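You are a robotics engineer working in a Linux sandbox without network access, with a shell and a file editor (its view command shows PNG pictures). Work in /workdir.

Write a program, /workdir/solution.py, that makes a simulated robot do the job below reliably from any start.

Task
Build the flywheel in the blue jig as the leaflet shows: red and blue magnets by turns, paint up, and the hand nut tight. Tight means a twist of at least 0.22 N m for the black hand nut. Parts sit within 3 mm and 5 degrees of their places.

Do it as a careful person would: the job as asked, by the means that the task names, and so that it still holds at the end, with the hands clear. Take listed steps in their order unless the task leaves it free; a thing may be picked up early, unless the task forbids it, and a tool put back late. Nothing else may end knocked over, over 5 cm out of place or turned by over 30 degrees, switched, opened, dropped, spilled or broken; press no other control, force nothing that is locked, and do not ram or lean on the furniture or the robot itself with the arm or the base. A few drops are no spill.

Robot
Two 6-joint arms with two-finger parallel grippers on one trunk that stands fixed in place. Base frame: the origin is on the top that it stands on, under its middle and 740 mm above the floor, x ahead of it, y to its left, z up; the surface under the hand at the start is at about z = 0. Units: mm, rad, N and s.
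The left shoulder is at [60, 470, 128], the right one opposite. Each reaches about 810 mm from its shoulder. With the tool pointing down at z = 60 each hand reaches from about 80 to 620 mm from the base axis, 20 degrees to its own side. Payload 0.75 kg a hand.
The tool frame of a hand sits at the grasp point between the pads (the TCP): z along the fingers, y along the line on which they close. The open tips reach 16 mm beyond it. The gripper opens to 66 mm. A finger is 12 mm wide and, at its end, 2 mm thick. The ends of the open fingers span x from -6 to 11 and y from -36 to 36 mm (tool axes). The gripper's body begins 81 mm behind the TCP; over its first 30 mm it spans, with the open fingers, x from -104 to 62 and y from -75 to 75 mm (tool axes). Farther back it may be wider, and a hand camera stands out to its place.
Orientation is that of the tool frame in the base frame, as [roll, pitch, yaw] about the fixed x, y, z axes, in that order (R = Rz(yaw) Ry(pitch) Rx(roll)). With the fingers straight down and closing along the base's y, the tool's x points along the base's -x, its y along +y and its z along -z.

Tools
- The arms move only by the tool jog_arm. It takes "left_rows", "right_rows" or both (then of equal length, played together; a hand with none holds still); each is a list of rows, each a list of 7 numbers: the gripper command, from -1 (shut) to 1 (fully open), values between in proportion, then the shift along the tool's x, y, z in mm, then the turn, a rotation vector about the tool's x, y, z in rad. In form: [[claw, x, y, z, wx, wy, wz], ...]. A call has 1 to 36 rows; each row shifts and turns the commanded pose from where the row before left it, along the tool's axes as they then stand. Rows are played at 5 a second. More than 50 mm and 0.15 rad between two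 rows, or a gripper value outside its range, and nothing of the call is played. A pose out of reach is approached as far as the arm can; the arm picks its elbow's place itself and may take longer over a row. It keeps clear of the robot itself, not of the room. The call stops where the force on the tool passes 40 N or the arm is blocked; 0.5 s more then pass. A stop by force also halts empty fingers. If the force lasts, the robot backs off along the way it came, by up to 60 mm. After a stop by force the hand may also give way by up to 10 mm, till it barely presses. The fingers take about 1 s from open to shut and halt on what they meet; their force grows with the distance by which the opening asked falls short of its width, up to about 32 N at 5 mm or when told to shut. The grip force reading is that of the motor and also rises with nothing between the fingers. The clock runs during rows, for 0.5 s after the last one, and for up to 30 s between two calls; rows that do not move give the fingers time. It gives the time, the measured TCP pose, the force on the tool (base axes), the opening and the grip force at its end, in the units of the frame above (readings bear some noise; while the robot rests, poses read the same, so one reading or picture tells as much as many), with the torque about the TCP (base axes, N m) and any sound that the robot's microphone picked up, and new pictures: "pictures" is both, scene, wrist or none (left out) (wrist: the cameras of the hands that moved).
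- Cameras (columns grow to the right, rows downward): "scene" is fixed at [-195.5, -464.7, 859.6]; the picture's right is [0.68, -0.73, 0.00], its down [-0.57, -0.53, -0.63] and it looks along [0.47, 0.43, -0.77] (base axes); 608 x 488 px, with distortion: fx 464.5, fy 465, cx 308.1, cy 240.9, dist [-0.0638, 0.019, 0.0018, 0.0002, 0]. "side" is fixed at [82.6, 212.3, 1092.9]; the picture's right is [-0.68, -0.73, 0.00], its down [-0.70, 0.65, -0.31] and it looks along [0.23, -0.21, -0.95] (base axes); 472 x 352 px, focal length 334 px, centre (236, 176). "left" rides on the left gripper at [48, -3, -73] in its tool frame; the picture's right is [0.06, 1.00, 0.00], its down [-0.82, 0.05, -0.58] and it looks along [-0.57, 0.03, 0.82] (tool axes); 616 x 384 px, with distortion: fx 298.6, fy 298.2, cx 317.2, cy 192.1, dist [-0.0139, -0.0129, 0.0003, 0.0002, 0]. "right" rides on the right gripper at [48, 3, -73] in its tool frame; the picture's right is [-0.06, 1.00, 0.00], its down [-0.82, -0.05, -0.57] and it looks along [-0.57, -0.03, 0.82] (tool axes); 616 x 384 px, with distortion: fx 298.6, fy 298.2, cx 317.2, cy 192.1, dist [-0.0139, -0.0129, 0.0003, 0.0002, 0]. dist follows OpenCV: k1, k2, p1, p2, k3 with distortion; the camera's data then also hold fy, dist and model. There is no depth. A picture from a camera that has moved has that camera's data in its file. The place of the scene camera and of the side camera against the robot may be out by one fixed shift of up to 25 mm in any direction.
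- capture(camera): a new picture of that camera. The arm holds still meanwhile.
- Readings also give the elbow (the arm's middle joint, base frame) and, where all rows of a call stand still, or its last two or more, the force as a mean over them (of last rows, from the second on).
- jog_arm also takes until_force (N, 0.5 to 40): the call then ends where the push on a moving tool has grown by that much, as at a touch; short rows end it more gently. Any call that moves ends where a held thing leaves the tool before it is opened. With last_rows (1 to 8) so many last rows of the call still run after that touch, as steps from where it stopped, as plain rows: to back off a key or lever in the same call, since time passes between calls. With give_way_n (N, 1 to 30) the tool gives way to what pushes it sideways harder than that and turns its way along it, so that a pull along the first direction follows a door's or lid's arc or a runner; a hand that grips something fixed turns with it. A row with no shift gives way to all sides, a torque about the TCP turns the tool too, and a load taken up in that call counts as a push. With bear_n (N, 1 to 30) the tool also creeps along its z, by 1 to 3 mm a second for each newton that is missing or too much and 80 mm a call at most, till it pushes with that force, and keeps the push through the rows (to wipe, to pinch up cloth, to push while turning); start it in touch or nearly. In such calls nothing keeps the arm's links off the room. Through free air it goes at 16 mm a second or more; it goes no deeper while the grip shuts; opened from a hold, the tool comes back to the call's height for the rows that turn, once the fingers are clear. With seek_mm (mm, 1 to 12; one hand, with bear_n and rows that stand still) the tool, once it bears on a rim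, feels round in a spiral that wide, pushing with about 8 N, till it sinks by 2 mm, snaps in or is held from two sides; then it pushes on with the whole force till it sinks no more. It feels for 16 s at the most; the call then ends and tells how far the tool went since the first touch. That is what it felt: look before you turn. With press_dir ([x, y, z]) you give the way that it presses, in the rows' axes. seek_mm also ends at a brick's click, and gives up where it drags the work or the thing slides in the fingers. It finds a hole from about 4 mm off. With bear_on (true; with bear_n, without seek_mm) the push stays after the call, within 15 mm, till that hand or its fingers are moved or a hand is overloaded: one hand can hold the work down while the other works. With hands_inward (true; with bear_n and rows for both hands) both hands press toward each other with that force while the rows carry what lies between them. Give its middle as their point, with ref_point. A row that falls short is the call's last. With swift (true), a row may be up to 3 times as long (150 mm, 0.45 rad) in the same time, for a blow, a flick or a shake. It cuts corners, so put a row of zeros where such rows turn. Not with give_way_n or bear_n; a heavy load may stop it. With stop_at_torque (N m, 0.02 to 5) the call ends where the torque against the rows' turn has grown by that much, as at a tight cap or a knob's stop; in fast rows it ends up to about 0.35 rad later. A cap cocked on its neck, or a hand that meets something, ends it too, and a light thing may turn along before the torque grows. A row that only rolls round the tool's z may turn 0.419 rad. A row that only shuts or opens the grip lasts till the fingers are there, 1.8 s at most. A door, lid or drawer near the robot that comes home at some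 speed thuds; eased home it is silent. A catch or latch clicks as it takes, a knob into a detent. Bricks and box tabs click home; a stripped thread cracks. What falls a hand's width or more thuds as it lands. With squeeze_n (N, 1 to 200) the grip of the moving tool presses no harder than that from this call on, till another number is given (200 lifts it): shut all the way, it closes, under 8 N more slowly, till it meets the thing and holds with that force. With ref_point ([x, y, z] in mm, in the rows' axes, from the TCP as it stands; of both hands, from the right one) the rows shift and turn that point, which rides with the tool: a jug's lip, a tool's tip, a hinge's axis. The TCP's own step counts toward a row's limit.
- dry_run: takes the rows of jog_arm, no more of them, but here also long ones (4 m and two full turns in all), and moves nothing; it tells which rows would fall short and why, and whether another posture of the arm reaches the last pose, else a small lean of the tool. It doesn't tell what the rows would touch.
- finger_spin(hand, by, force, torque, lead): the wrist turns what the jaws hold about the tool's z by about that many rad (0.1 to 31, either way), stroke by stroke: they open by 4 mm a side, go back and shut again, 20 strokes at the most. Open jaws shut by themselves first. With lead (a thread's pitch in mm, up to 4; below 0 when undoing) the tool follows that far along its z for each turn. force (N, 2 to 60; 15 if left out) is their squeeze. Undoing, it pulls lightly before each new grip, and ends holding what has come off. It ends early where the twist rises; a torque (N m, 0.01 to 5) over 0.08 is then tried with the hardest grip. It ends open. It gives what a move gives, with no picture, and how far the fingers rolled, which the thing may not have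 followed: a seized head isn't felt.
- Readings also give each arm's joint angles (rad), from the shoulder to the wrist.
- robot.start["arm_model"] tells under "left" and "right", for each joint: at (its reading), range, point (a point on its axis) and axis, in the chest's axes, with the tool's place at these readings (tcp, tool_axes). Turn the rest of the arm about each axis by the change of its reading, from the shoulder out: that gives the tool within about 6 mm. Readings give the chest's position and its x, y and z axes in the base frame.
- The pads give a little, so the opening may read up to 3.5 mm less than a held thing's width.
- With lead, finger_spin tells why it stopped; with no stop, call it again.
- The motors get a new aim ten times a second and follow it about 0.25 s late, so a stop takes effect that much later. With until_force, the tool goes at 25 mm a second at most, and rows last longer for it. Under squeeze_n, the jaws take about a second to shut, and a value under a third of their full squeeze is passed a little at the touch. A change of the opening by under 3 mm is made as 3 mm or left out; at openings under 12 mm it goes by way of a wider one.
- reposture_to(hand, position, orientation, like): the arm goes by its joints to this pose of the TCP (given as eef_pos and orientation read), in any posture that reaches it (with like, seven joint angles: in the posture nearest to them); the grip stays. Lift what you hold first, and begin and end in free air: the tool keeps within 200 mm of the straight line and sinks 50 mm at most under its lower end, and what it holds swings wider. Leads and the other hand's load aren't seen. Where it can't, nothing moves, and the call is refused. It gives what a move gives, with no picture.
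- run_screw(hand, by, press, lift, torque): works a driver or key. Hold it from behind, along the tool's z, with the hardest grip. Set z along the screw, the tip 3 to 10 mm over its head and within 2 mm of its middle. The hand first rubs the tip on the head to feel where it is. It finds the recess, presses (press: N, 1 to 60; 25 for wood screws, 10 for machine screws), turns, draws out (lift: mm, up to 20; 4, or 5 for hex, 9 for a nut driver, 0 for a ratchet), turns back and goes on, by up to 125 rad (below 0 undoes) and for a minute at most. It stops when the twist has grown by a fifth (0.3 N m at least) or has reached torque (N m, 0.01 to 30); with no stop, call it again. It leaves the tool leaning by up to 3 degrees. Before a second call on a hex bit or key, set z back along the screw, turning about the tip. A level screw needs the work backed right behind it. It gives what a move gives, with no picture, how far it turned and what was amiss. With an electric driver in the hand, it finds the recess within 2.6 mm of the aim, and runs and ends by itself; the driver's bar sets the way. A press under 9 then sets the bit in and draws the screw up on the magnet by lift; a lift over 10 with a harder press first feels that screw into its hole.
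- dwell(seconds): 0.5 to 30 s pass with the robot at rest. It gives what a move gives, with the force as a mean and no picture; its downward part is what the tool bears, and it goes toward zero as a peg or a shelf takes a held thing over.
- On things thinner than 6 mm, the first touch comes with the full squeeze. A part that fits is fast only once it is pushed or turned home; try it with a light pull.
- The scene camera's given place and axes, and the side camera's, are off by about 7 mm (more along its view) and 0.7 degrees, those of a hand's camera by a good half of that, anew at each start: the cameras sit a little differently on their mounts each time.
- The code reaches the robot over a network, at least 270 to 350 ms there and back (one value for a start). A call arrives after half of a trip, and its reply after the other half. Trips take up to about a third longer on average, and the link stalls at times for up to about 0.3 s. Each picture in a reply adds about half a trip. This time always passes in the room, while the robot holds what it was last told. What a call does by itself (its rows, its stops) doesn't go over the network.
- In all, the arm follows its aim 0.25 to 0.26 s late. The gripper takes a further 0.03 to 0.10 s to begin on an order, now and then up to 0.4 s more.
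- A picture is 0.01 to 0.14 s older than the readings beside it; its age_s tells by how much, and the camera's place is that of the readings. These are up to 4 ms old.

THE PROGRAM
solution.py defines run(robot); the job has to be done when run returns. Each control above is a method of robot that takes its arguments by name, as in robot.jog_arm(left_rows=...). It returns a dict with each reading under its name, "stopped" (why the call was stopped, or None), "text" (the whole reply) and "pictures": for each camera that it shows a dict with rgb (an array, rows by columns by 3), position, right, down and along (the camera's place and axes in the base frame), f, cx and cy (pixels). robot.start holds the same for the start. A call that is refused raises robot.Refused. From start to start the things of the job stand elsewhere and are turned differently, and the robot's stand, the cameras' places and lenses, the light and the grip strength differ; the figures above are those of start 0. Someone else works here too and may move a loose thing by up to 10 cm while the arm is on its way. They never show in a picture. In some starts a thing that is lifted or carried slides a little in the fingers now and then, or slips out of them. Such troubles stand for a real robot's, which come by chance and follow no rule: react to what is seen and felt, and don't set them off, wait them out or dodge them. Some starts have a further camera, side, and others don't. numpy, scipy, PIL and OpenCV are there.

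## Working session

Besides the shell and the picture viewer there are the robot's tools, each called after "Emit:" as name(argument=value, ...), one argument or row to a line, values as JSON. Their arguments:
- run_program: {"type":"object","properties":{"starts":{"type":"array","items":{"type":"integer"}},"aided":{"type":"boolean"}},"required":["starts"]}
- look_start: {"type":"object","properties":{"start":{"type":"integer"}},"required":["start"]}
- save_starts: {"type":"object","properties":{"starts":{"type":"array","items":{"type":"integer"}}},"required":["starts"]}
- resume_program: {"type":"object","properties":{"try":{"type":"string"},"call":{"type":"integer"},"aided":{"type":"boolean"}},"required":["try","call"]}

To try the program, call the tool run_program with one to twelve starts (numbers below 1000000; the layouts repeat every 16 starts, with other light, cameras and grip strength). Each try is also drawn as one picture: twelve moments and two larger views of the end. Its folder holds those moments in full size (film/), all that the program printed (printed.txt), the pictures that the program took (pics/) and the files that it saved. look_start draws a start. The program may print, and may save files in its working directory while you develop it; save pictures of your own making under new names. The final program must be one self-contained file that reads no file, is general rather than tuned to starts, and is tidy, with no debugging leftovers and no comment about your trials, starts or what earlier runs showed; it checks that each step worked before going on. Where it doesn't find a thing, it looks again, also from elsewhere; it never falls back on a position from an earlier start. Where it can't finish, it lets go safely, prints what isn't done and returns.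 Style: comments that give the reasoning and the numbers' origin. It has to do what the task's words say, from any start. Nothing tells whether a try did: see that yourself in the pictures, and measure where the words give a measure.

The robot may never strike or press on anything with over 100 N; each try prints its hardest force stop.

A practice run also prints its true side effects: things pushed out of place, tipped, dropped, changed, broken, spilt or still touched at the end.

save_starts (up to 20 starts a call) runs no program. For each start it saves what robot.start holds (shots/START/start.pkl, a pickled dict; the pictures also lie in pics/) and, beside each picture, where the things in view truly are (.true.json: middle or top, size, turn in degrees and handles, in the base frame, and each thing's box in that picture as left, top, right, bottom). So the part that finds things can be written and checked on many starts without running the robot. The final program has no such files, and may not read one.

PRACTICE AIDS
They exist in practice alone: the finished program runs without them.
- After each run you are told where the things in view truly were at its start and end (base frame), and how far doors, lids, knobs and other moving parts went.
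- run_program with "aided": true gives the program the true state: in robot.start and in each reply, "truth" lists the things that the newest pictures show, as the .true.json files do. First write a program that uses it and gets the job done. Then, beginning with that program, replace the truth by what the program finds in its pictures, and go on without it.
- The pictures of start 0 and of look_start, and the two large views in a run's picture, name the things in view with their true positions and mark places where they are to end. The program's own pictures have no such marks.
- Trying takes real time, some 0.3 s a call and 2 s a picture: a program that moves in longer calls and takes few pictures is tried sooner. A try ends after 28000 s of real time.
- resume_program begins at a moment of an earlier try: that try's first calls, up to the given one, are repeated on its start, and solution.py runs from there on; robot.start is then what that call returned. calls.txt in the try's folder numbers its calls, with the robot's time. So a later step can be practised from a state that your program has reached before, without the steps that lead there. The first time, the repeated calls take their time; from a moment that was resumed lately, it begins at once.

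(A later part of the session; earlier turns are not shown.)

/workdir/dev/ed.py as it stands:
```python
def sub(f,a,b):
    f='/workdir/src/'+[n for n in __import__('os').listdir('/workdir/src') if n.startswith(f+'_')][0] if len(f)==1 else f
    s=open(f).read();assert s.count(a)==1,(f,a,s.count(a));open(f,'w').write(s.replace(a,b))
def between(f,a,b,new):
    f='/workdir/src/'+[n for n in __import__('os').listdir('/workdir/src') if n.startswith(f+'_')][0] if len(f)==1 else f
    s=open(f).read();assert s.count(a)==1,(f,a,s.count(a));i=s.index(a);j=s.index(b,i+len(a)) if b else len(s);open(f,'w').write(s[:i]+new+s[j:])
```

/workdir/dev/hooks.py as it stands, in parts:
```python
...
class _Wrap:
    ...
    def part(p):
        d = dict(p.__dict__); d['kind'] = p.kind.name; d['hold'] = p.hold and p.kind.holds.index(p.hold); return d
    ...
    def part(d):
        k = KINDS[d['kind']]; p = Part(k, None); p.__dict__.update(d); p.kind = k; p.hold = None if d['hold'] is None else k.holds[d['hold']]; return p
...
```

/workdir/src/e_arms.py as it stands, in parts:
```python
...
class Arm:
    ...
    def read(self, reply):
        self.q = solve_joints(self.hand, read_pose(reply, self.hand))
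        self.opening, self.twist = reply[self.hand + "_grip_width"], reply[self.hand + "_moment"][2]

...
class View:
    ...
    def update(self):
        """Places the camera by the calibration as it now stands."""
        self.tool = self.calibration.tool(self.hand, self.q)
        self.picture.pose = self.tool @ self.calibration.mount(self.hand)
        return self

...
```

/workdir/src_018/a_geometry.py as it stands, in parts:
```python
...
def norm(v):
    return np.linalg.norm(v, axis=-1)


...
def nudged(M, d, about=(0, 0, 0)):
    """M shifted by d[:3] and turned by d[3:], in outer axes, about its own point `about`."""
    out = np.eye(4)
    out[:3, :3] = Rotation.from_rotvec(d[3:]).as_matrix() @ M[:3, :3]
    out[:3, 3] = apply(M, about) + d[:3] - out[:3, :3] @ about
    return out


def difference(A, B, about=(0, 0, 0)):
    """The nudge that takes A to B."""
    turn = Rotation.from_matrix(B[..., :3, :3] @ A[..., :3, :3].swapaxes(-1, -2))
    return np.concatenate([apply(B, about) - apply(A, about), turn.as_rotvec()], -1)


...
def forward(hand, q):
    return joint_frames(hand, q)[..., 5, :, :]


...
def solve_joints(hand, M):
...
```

```bash
cd /workdir; cat dev/hooks.py; cat build.py
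```

```text
# development hooks, appended to the program by build.py
import os, sys, time, pickle, traceback
np.set_printoptions(precision=2, suppress=True, linewidth=200)
_D = dict(t=0., n=0, out=None, snaps=[], truth={}, replay=False, calls=0)
def pose_text(p):
    p = np.asarray(p)
    if p.shape == (4, 4): return "(%.1f %.1f %.1f t%.1f h%.1f)" % (*p[:3, 3], tilt(p) / DEG, heading(p) / DEG)
    return "[%.1f %.1f %.1f|%.1f %.1f %.1f]" % (*p[:3], *p[3:] / DEG)
def log(*a, level=1):
    if _D['out']: print(("%d %.0f" % (_D['calls'], _D['t'])) + (" ~" if level > 1 else ""), *a, file=_D['out'], flush=True)
def snap(tag, sighting, pose):
    if not _D['out'] or _D.get('nosnap'): return
    pic = sighting.picture; k = 2
    im = cv2.resize(pic.rgb[..., ::-1], None, fx=k, fy=k, interpolation=cv2.INTER_CUBIC)
    if pose is not None:
        uv = sighting.drawn(pose, sighting.edges(pose))[0]; uv = (uv[sighting.usable(uv)] + .5) * k - .5
        for u in uv: cv2.circle(im, (int(round(u[0])), int(round(u[1]))), 1, (255, 0, 255), -1)
        if len(uv):
            x0, y0 = np.maximum(uv.min(0) - 50, 0).astype(int); x1, y1 = (uv.max(0) + 50).astype(int); im = im[y0:y1, x0:x1]
    os.makedirs(_D['dir'] + '/snaps', exist_ok=True)
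    cv2.imwrite(_D['dir'] + '/snaps/%04d_%s.jpg' % (_D['calls'], tag.replace(' ', '_')), im[::-1, ::-1], [cv2.IMWRITE_JPEG_QUALITY, 88])
def log_parts(job):
    for p in job.bench.loose: log("  part", p.kind.name, "%.2f" % p.likeness, pose_text(p.pose))
class _Wrap:
    def __init__(s, robot):
        s.robot, s.start, s.Refused = robot, robot.start, robot.Refused
        s.f = None if _D['replay'] else open('replies.pkl', 'wb')
        if s.f: pickle.dump(('start', {}, robot.start), s.f)
    def __getattr__(s, name):
        def call(**kw):
            r = getattr(s.robot, name)(**kw); _D['calls'] += 1; _D['t'] = r.get('time_s', _D['t'])
            if s.f: pickle.dump((name, kw, r), s.f); s.f.flush()
            for t in r.get('truth') or []:
                key = (t['name'], *t['centre'], t.get('tilt'))
                if key not in _D['truth'] and _D['calls'] > 45: log("      truth", t['name'], t['centre'], 'yaw', t.get('yaw'), 'tilt', t.get('tilt'), level=2)
                _D['truth'][key] = 1
            return r
        return call
def dev_wrap(robot):
    if not _D['replay']: _D['out'] = open('out.txt', 'w'); _D['dir'] = '.'
    _D['c0'] = time.process_time()
    return _Wrap(robot)
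def dev_end(job):
    log("END cpu %.0f" % (time.process_time() - _D['c0']))
    import resource
    print("t", _D['t'], "cpu %.0f" % (time.process_time() - _D['c0']), "MB", resource.getrusage(resource.RUSAGE_SELF).ru_maxrss // 1024)
def _state(job):
    c, b = job.rig.calibration, job.bench
    def part(p):
        d = dict(p.__dict__); d['kind'] = p.kind.name; d['hold'] = p.hold and p.kind.holds.index(p.hold); return d
    return dict(calls=_D['calls'], cal=dict(c.__dict__), arms={h: dict(a.__dict__) for h, a in job.rig.arms.items()},
                fixtures=list(b.fixtures), leaflet=b.leaflet, lists={k: [part(p) for p in v] for k, v in b.__dict__.items() if isinstance(v, list)},
                held=job.held and part(job.held), gripped=job.gripped and dict(job.gripped.__dict__),
                job={k: v for k, v in job.__dict__.items() if k not in ('robot', 'rig', 'bench', 'planner', 'held', 'gripped')})
def dev_checkpoint(job, troubled):
    if _D['t'] > DEV_LIMITS.get('time', 1e9): raise Defeat('dev: time')
    if troubled or _D['replay']: return
    os.makedirs('ck', exist_ok=True)
    try: pickle.dump(_state(job), open('ck/%04d.pkl' % _D['calls'], 'wb'))
    except Exception as e: log('no checkpoint', e)
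def dev_load(job, s):
    def part(d):
        k = KINDS[d['kind']]; p = Part(k, None); p.__dict__.update(d); p.kind = k; p.hold = None if d['hold'] is None else k.holds[d['hold']]; return p
    job.rig.calibration.__dict__.update(s['cal']); _D['calls'] = s['calls']
    for h, a in job.rig.arms.items(): a.__dict__.update(s['arms'][h])
    job.bench.fixtures = {n: {'jig': JIG, 'magnet rack': MAGNET_RACK, 'rivet rack': RIVET_RACK}[n] for n in s['fixtures']}
    job.bench.leaflet = s['leaflet']
    for k, v in s['lists'].items(): setattr(job.bench, k, [part(d) for d in v])
    job.held = s['held'] and part(s['held']); job.__dict__.update(s['job'])
    if s.get('gripped'): job.gripped = Fit(None); job.gripped.__dict__.update(s['gripped'])
def dev_resume(job):
    if 'state' in _D: s = _D['state']
    elif 'resume' in _D:
        import base64, zlib
        s = pickle.loads(zlib.decompress(base64.b64decode(_D['resume'])))
    else: return False
    dev_load(job, s); return True
def dev_trouble(trouble):
    log("TROUBLE", trouble); _D['troubles'] = _D.get('troubles', 0) + 1
    if _D['troubles'] > DEV_LIMITS.get('troubles', 12): raise Defeat("dev: too many troubles")
"""python3 build.py [final] [name=count ...] [resume=RUN:CALL]"""
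import glob,sys,re
src=''.join(open(f).read() for f in sorted(glob.glob('/workdir/src/[a-z]_*.py')))
L=src.splitlines(True)
if 'final' in sys.argv:
    src=''.join(l.replace('  #FINAL','') for l in L if not l.rstrip().endswith('#DEV'))
else:
    src=''.join(l for l in L if not l.rstrip().endswith('#FINAL'))
    opt=dict(a.split('=') for a in sys.argv[1:] if '=' in a);res=opt.pop('resume',None);extra=opt.pop('extra',None)
    lim={k.replace('_',' '):int(v) for k,v in opt.items()}
    src+='\n\nDEV_LIMITS=%r\n'%lim+open('/workdir/dev/hooks.py').read()
    if extra: src+='\n'+open('/workdir/dev/'+extra).read()
    if res:
        import base64,zlib
        run,call=res.split(':');f=glob.glob(f'/workdir/runs/{run}*/ck/{int(call):04d}.pkl')[0]
        src+='\n_D["resume"]=%r\n'%base64.b64encode(zlib.compress(open(f,'rb').read())).decode()
compile(src,'solution.py','exec')
open('/workdir/solution.py','w').write(src);print(len(src.splitlines()),'lines')
```

```bash
cd /workdir; cat src/e_arms.py
```

```text
# -------------------------------------------------------------------- arms

class Trouble(Exception):
    """Something didn't work out, and may be tried again."""
    def __init__(self, text):  #DEV
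        super().__init__(text)  #DEV
        log("trouble:", text)  #DEV


class Defeat(Exception):
    """There is nothing left to try."""


def read_pose(reply, hand):
    pose = shift(*reply[hand + "_eef_pos"])
    pose[:3, :3] = Rotation.from_euler("xyz", reply[hand + "_orientation"]).as_matrix()
    return pose


class Arm:
    """One arm's readings and commands.

    Each joint is a spring with friction. It sags under the weight on it, and it trails its command by a
    play against the way that it moves, so the commands lead by both. Rows are steps from a commanded pose
    that the robot doesn't tell; a Kalman filter keeps track of it by where the moves end."""

    # Fitted to several hundred moves with and without a load; in rad, or in rad per N m.
    PLAY, PLAY_RATE, DROOP, GIVE, SCATTER = 1e-3 * np.array([
        [2.4, 2.5, 0, 2.5, 4.5, 2.6],  # half the play ...
        [0, 1.4, 1.6, 0, 0, 0],  # ... and how it grows with the torque
        [0, 2.4, 1.8, 0, 0, 0],  # sag under the arm's own weight, which the robot mostly makes up for
        [17, 4.3, 4, 25, 18, 80],  # sag under a load
        [.8, 1.5, 2.5, .8, 1.8, 1.2]])  # what is left unexplained after a slow move
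    SMALLEST = 5e-4  # a joint that is this near its goal (rad) is better left alone
    # A row's limits are 50 mm and 0.15 rad, or 0.419 rad where it only rolls.
    ROW_SHIFT, ROW_TURN, ROW_ROLL = 48, .145, .4

    def __init__(self, hand, reply):
        self.hand, self.asked, self.load = hand, FULL_OPENING, []
        self.read(reply)
        self.start_anew()

    def read(self, reply):
        self.q = solve_joints(self.hand, read_pose(reply, self.hand))
        self.opening, self.twist = reply[self.hand + "_grip_width"], reply[self.hand + "_moment"][2]

    def yielding(self, q):
        """Each joint's sag and half its play."""
        own, load = weight_torques(self.hand, q), weight_torques(self.hand, q, self.load)
        return self.DROOP * own + self.GIVE * load, self.PLAY + self.PLAY_RATE * abs(own + load)

    def start_anew(self):
        """At the start and after a stop, all that is known is that each joint rests within its play."""
        sag, play = self.yielding(self.q)
        J = jacobian(self.hand, self.q) * (play + 2e-3)
        self.sent, self.doubt = forward(self.hand, self.q - sag), J @ J.T

    def timed(self, path, pace):
        """The path's joints row by row, at up to `pace` mm a row. The arm slows for corners, which it
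        would else cut, and comes to rest gently so that it doesn't run on."""
        poses = forward(self.hand, path)
        steps = difference(poses[:-1], poses[1:])
        # Turns of the tool and of the arm's heavy joints count as lengths, too.
        lengths = np.max([norm(steps[:, :3]), 340 * norm(steps[:, 3:]), 250 * abs(np.diff(path, axis=0))[:, :3].max(1)], 0)
        way, moving = np.r_[0, np.cumsum(lengths)], norm(steps[:, :3]) > .05
        directions = unit(steps[moving, :3])
        corners = way[:-1][moving][1:][(directions[1:] * directions[:-1]).sum(1) < .7]
        along = np.linspace(0, way[-1] + 1e-6, 200)
        squares = [25 + 30 * along, 4 + 10 * along[::-1], *(64 + 30 * abs(along - corner) for corner in corners)]
        times = np.cumsum(along[1] / np.minimum(np.sqrt(np.min(squares, 0)), pace))
        at = np.interp(np.linspace(times[0], times[-1], int(times[-1]) + 2), times, along)
        return np.array([np.interp(at, way, joint) for joint in path.T]).T

    def steps(self, path, pace):
        """The rows' shifts and turns that take the joints' readings along the path. The first row only takes
        up the play. A joint that needn't move is held in the middle of its play, where it exerts no force."""
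        targets = self.timed(np.vstack([self.q, path]), pace)
        away = abs(targets - self.q) > self.SMALLEST
        targets = np.where(away.any(0), targets, self.q)
        self.before, self.way = self.q, np.sign(targets - self.q)[away.argmax(0), range(6)]
        commands = [solve_joints(self.hand, self.sent)]
        for before, target, sag, play in zip([self.q, *targets], targets, *self.yielding(targets)):
            self.way = np.clip(self.way + (target - before) / self.SMALLEST, -1, 1)
            command = target - sag + self.way * play
            command[2] = max(command[2], ELBOW_OFFSET + .05)
            step = difference(*forward(self.hand, np.array([commands[-1], command])))
            pieces = int(1.05 * max(norm(step[:3]) / self.ROW_SHIFT, norm(step[3:]) / self.ROW_TURN)) + 1
            commands += list(np.linspace(commands[-1], command, pieces + 1)[1:])
        poses = np.vstack([[self.sent], forward(self.hand, np.array(commands[1:]))])
        self.goal = targets[-1]  #DEV
        # A turn that the command is out by becomes a shift over the way, and the model errs anew in a new posture.
        lever, J = np.eye(6), jacobian(self.hand, targets[-1]) * self.SCATTER
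        lever[:3, 3:] = np.cross(poses[-1, :3, 3] - poses[0, :3, 3], np.eye(3))
        self.doubt = lever @ self.doubt @ lever.T + J @ J.T * min(.1 + 2 * abs(targets - self.q).max(), 1)
        self.sent = poses[-1]
        return difference(np.eye(4), inverse(poses[:-1]) @ poses[1:])

    def learn(self, pace):
        """Takes in where a move ended that touched nothing. Only a joint at the end of its play tells
        anything, and after a fast move it may have run on."""
        moved = self.q - self.before
        way = np.where(self.way == 0, np.sign(moved) * (abs(moved) > 2 * self.SMALLEST), self.way)
        sag, play = self.yielding(self.q)
        scatter = self.SCATTER * (1 + pace / 40) + .03 * (1 - abs(way))
        H = np.linalg.inv(jacobian(self.hand, self.q))
        gain = self.doubt @ H.T @ np.linalg.inv(H @ self.doubt @ H.T + np.diag(scatter ** 2))
        self.sent = nudged(self.sent, gain @ (self.q - sag + way * play - solve_joints(self.hand, self.sent)))
        self.doubt = self.doubt - gain @ H @ self.doubt


class View:
    """A hand camera's picture with the readings that go with it."""

    def __init__(self, calibration, arm, data):
        self.calibration, self.hand, self.q, self.opening = calibration, arm.hand, arm.q, arm.opening
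        self.data, self.picture = data, Picture(data)
        self.mount = calibration.mount(self.hand)
        for corners in finger_hulls(self.opening):
            self.picture.cover(apply(inverse(self.mount), corners))
        self.update()

    def update(self):
        """Places the camera by the calibration as it now stands."""
        self.tool = self.calibration.tool(self.hand, self.q)
        self.picture.pose = self.tool @ self.calibration.mount(self.hand)
        return self

    def sighting(self, members, screens=()):
        return Sighting(self.picture, self.picture.pose, members, screens)

    def in_hand(self, shape, screens):
        screens = [(finger_shape(self.opening), np.eye(4))] + [(s, inverse(self.tool) @ pose) for s, pose in screens]
        return Sighting(self.picture, self.mount, shape, screens, held=True)

    def share(self, shape, pose):
        """How much of the shape's edges would lie in the free part of the picture."""
        return self.picture.sees(apply(pose, shape.edges[:, :3])).mean()

    def doubt(self, point, name=None):
        """How far off the calibration may put a thing seen at this point."""
        return self.calibration.doubt(self.hand, self.q, apply(inverse(self.picture.pose), point), name)


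class Rig:
    """The robot, moved in true poses."""

    def __init__(self, robot):
        self.robot, start = robot, robot.start
        self.arms = {hand: Arm(hand, start) for hand in SIDE}
        self.calibration = Calibration({hand: inverse(read_pose(start, hand)) @ Picture(start["pictures"][hand]).pose
                                        for hand in SIDE})
        self.view = None

    def place_camera(self, hand, data):
        """Finds where the camera sits from the open fingers in its picture; it is most off along its view."""
        mount = self.calibration.nominal[hand]
        sighting = Sighting(Picture(data), mount, finger_shape(self.arms[hand].opening), held=True)
        found = sighting.search([shift(*mount[:3, 2] * k) for k in range(-24, 25, 2)], 14, keep=3)
        fit = max((sighting.refine(pose, spread(6, 6, .5, .5), np.eye(4), COARSE[2:]) for _, pose in found),
                  key=lambda f: f.support)
        if fit.support > .8:
            self.calibration.add_fingers(hand, sighting, fit)
            self.calibration.solve(3)
        return fit.support > .8

    def tool(self, hand):
        return self.calibration.tool(hand, self.arms[hand].q)

    def take_in(self, hand, reply):
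        for arm in self.arms.values():
            arm.read(reply)
        if hand in (reply.get("pictures") or {}):
            if self.view:
                self.view.picture.forget()
            self.view = View(self.calibration, self.arms[hand], reply["pictures"][hand])

    def send(self, hand, steps, look=False, **stops):
        """Plays these steps with the grip as last asked for. Returns whether one of the given stops ended them."""
        arm = self.arms[hand]
        rows = np.c_[np.full(len(steps), np.clip(2 * arm.asked / FULL_OPENING - 1, -1, 1)), steps].tolist()
        for first in range(0, len(rows), 36):
            shown = {"pictures": "wrist"} if look and first + 36 >= len(rows) else {}
            try:
                reply = self.robot.jog_arm(**{hand + "_rows": rows[first:first + 36]}, **shown, **stops)
            except self.robot.Refused as refusal:
                arm.start_anew()
                raise Trouble(f"a move was refused: {refusal}") from None
            self.take_in(hand, reply)
            if reply["stopped"]:
                arm.start_anew()
                if stops and "torque" in reply["stopped"]:
                    return True
                raise Trouble(f"the arm stopped: {reply['stopped']}")
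            if "out of reach" in reply["text"]:
                arm.start_anew()
                raise Trouble("the arm fell short")
        return False

    def follow(self, hand, path, pace, opening=None, look=False, touching=False):
        """Moves along a path of joint readings. `touching`: the hand or its load may meet something."""
        arm = self.arms[hand]
        arm.asked = arm.asked if opening is None else opening
        # The arm follows 0.25 s late and a picture is up to 0.14 s old, so give both a row to come to rest.
        rows = np.vstack([arm.steps(path, pace), np.zeros((int(look), 6))])
        self.send(hand, rows, look)
        log("    move", len(rows), "miss", pose_text(difference(forward(hand, arm.goal), forward(hand, arm.q))), "dq", ((arm.q - arm.goal) * 1e3).round(1), "way", arm.way.round(1), "w", arm.opening, level=2)  #DEV
        if not touching:
            arm.learn(pace)

    def straight(self, hand, poses, pace, **options):
        """Moves the tool in straight lines through these poses."""
        poses = [self.tool(hand), *np.reshape(poses, (-1, 4, 4))]
        tools = [nudged(a, difference(a, b) * k / 6) for a, b in zip(poses, poses[1:]) for k in range(1, 7)]
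        path = self.calibration.joints(hand, np.array(tools))
        if joint_margin(path[-1]) < -.05 or abs(np.diff(path, axis=0)).max() > 1:
            raise Trouble("a pose is out of reach")
        self.follow(hand, path, pace, **options)

    def roll(self, hand, angle, lead=0., pace=1., look=False, **stops):
        """Turns the last joint alone, at that share of its full pace, and follows a thread of that lead (mm a turn)."""
        arm, count = self.arms[hand], int(abs(angle) / (pace * Arm.ROW_ROLL)) + 1
        step = np.array([0, 0, lead / (2 * np.pi), 0, 0, 1]) * angle
        arm.sent = arm.sent @ shift(z=step[2]) @ rot(2, angle)
        return self.send(hand, np.vstack([np.tile(step / count, (count, 1)), np.zeros(6)]), look, **stops)

    def grip(self, hand, opening, look=False):
        """Moves the fingers alone and returns the opening that they come to."""
        self.arms[hand].asked = opening
        self.send(hand, np.zeros((1, 6)), look)
        return self.arms[hand].opening

    def look(self, hand):
        self.grip(hand, self.arms[hand].asked, look=True)
        return self.view
```

```bash
cd /workdir/dev; export OMP_NUM_THREADS=1; grep -n -A12 "^def difference\|^def nudged" ../src/a_geometry.py; python3 - <<E
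from ed import *
sub('e',"""        commands = [solve_joints(self.hand, self.sent)]
""","""        poses = [self.sent]
""")
sub('e',"""            step = difference(*forward(self.hand, np.array([commands[-1], command])))
            pieces = int(1.05 * max(norm(step[:3]) / self.ROW_SHIFT, norm(step[3:]) / self.ROW_TURN)) + 1
            commands += list(np.linspace(commands[-1], command, pieces + 1)[1:])
        poses = np.vstack([[self.sent], forward(self.hand, np.array(commands[1:]))])
""","""            step = difference(poses[-1], forward(self.hand, command))
            pieces = int(max(norm(step[:3]) / self.ROW_SHIFT, norm(step[3:]) / self.ROW_TURN)) + 1
            poses += [nudged(poses[-1], step * (k + 1) / pieces) for k in range(pieces)]
        poses = np.array(poses)
""")
E
for s in 1 2 3; do timeout 250 python3 fuzz.py $s 100 2>&1 | tail -8 | cut -c1-220; done
```

```text
69:def nudged(M, d, about=(0, 0, 0)):
70-    """M shifted by d[:3] and turned by d[3:], in outer axes, about its own point `about`."""
71-    out = np.eye(4)
72-    out[:3, :3] = Rotation.from_rotvec(d[3:]).as_matrix() @ M[:3, :3]
73-    out[:3, 3] = apply(M, about) + d[:3] - out[:3, :3] @ about
74-    return out
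75-
76-
77:def difference(A, B, about=(0, 0, 0)):
78-    """The nudge that takes A to B."""
79-    turn = Rotation.from_matrix(B[..., :3, :3] @ A[..., :3, :3].swapaxes(-1, -2))
80-    return np.concatenate([apply(B, about) - apply(A, about), turn.as_rotvec()], -1)
81-
82-
83-def tilt(M):
84-    return np.arccos(np.clip(M[..., 2, 2], -1, 1))
85-
86-
87-def heading(M):
88-    """Turn about the vertical of a pose that is roughly upright."""
89-    return np.arctan2(M[..., 1, 0] - M[..., 0, 1], M[..., 0, 0] + M[..., 1, 1])
built 8 8 0 63
Counter({'the arm stopped: force': 25, 'the rivet has gone': 7, 'the red magnet has gone': 7, 'the blue magnet has gone': 4, "the nut won't go in": 2, "the blue magnet won't go in": 2, "the red magnet can't be reached": 
built 10 8 0 55
Counter({'the arm stopped: force': 22, 'the red magnet has gone': 13, "the fingers didn't close on the red magnet": 4, "the red magnet can't be reached": 4, 'the blue magnet has gone': 3, 'the nut has gone': 1, 'the rive
Counter({'the arm stopped: force': 25, 'the rivet has gone': 5, 'the hub has gone': 3, 'the nut has gone': 3, "the fingers didn't close on the rivet": 1, 'the bar has gone': 1, "the blue magnet can't be reached": 1})
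```

```bash
cd /workdir; for d in runs/01[4-8]_*; do echo $d $(stat -c %y $d/out.txt | cut -c6-16) $(tail -1 $d/out.txt | cut -c1-40); done 2>/dev/null | tail -30
```

```text
runs/015_start12 12-28 04:06 53 442 END cpu 34
runs/015_start13 12-28 04:08 56 487 END cpu 36
runs/015_start8 12-28 04:01 51 226 END cpu 35
runs/016_start0 12-28 04:20 76 263 END cpu 27
runs/016_start13 12-28 04:22 86 318 END cpu 31
runs/016_start8 12-28 04:22 107 319 END cpu 28
runs/017_start100 12-28 05:14 44 191 END cpu 46
runs/017_start101 12-28 05:13 45 212 END cpu 47
runs/017_start102 12-28 05:14 47 213 END cpu 49
runs/017_start103 12-28 05:14 48 215 END cpu 52
runs/017_start104 12-28 05:14 46 199 END cpu 49
runs/017_start109 12-28 05:14 45 205 END cpu 50
runs/017_start110 12-28 05:10 45 206 END cpu 40
runs/017_start111 12-28 05:15 47 215 END cpu 48
runs/017_start96 12-28 05:14 46 199 END cpu 51
runs/017_start97 12-28 05:14 55 238 END cpu 49
runs/017_start98 12-28 05:14 48 215 END cpu 48
runs/017_start99 12-28 05:14 47 215 END cpu 46
runs/018_start100 12-28 07:08 462 1398 END cpu 103
runs/018_start101 12-28 05:55 216 742 END cpu 113
runs/018_start102 12-28 06:53 351 1532 END cpu 359
runs/018_start103 12-28 05:42 148 468 END cpu 78
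runs/018_start104 12-28 06:41 420 1317 END cpu 96
runs/018_start109 12-28 07:17 486 1522 END cpu 137
runs/018_start110 12-28 06:36 405 1524 END cpu 273
runs/018_start111 12-28 07:32 478 1516 END cpu 135
runs/018_start96 12-28 07:39 420 1607 END cpu 389
runs/018_start97 12-28 08:30 487 1583 END cpu 226
runs/018_start98 12-28 06:22 395 1333 END cpu 97
runs/018_start99 12-28 06:26 337 1511 END cpu 293
```

```bash
cd /workdir; for d in runs/018_*; do f=$(ls $d/snaps | head -1); echo $d first $(stat -c %y $d/snaps/$f | cut -c12-19) end $(stat -c %y $d/out.txt | cut -c12-19) $(tail -1 $d/out.txt | cut -c1-40); done; nproc; free -m | head -2
```

```text
runs/018_start100 first 05:26:57 end 07:08:28 462 1398 END cpu 103
runs/018_start101 first 05:27:35 end 05:55:03 216 742 END cpu 113
runs/018_start102 first 05:27:33 end 06:53:38 351 1532 END cpu 359
runs/018_start103 first 05:27:28 end 05:42:21 148 468 END cpu 78
runs/018_start104 first 05:25:01 end 06:41:40 420 1317 END cpu 96
runs/018_start109 first 05:27:42 end 07:17:20 486 1522 END cpu 137
runs/018_start110 first 05:27:41 end 06:36:46 405 1524 END cpu 273
runs/018_start111 first 05:27:24 end 07:32:06 478 1516 END cpu 135
runs/018_start96 first 05:27:07 end 07:39:20 420 1607 END cpu 389
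runs/018_start97 first 05:27:24 end 08:30:17 487 1583 END cpu 226
runs/018_start98 first 05:27:31 end 06:22:27 395 1333 END cpu 97
runs/018_start99 first 05:27:37 end 06:26:51 337 1511 END cpu 293
2
               total        used        free      shared  buff/cache   available
Mem:            3984         367        3100          13         760        3616
```

```bash
cd /workdir/dev; export OMP_NUM_THREADS=1; python3 - <<E
s=open('hooks.py').read()
s=s.replace("held=job.held and part(job.held), gripped","doubtful={k: [part(p) for p in v] for k, v in b.doubtful.items()}, held=job.held and part(job.held), gripped")
s=s.replace("    job.held = s['held'] and","    job.bench.doubtful.update({k: [part(d) for d in v] for k, v in s.get('doubtful', {}).items()})\n    job.held = s['held'] and")
open('hooks.py','w').write(s)
E
grep -n doubtful ../src/g_bench.py; cd ..; cp -r src src_022; python3 build.py time=1900 troubles=14
```

```text
39:        self.doubtful = {name: [] for name in KINDS}  # finds that came next in the survey
295:        self.doubtful[kind.name] = parts[wanted:2 * wanted + 1]
2771 lines
```

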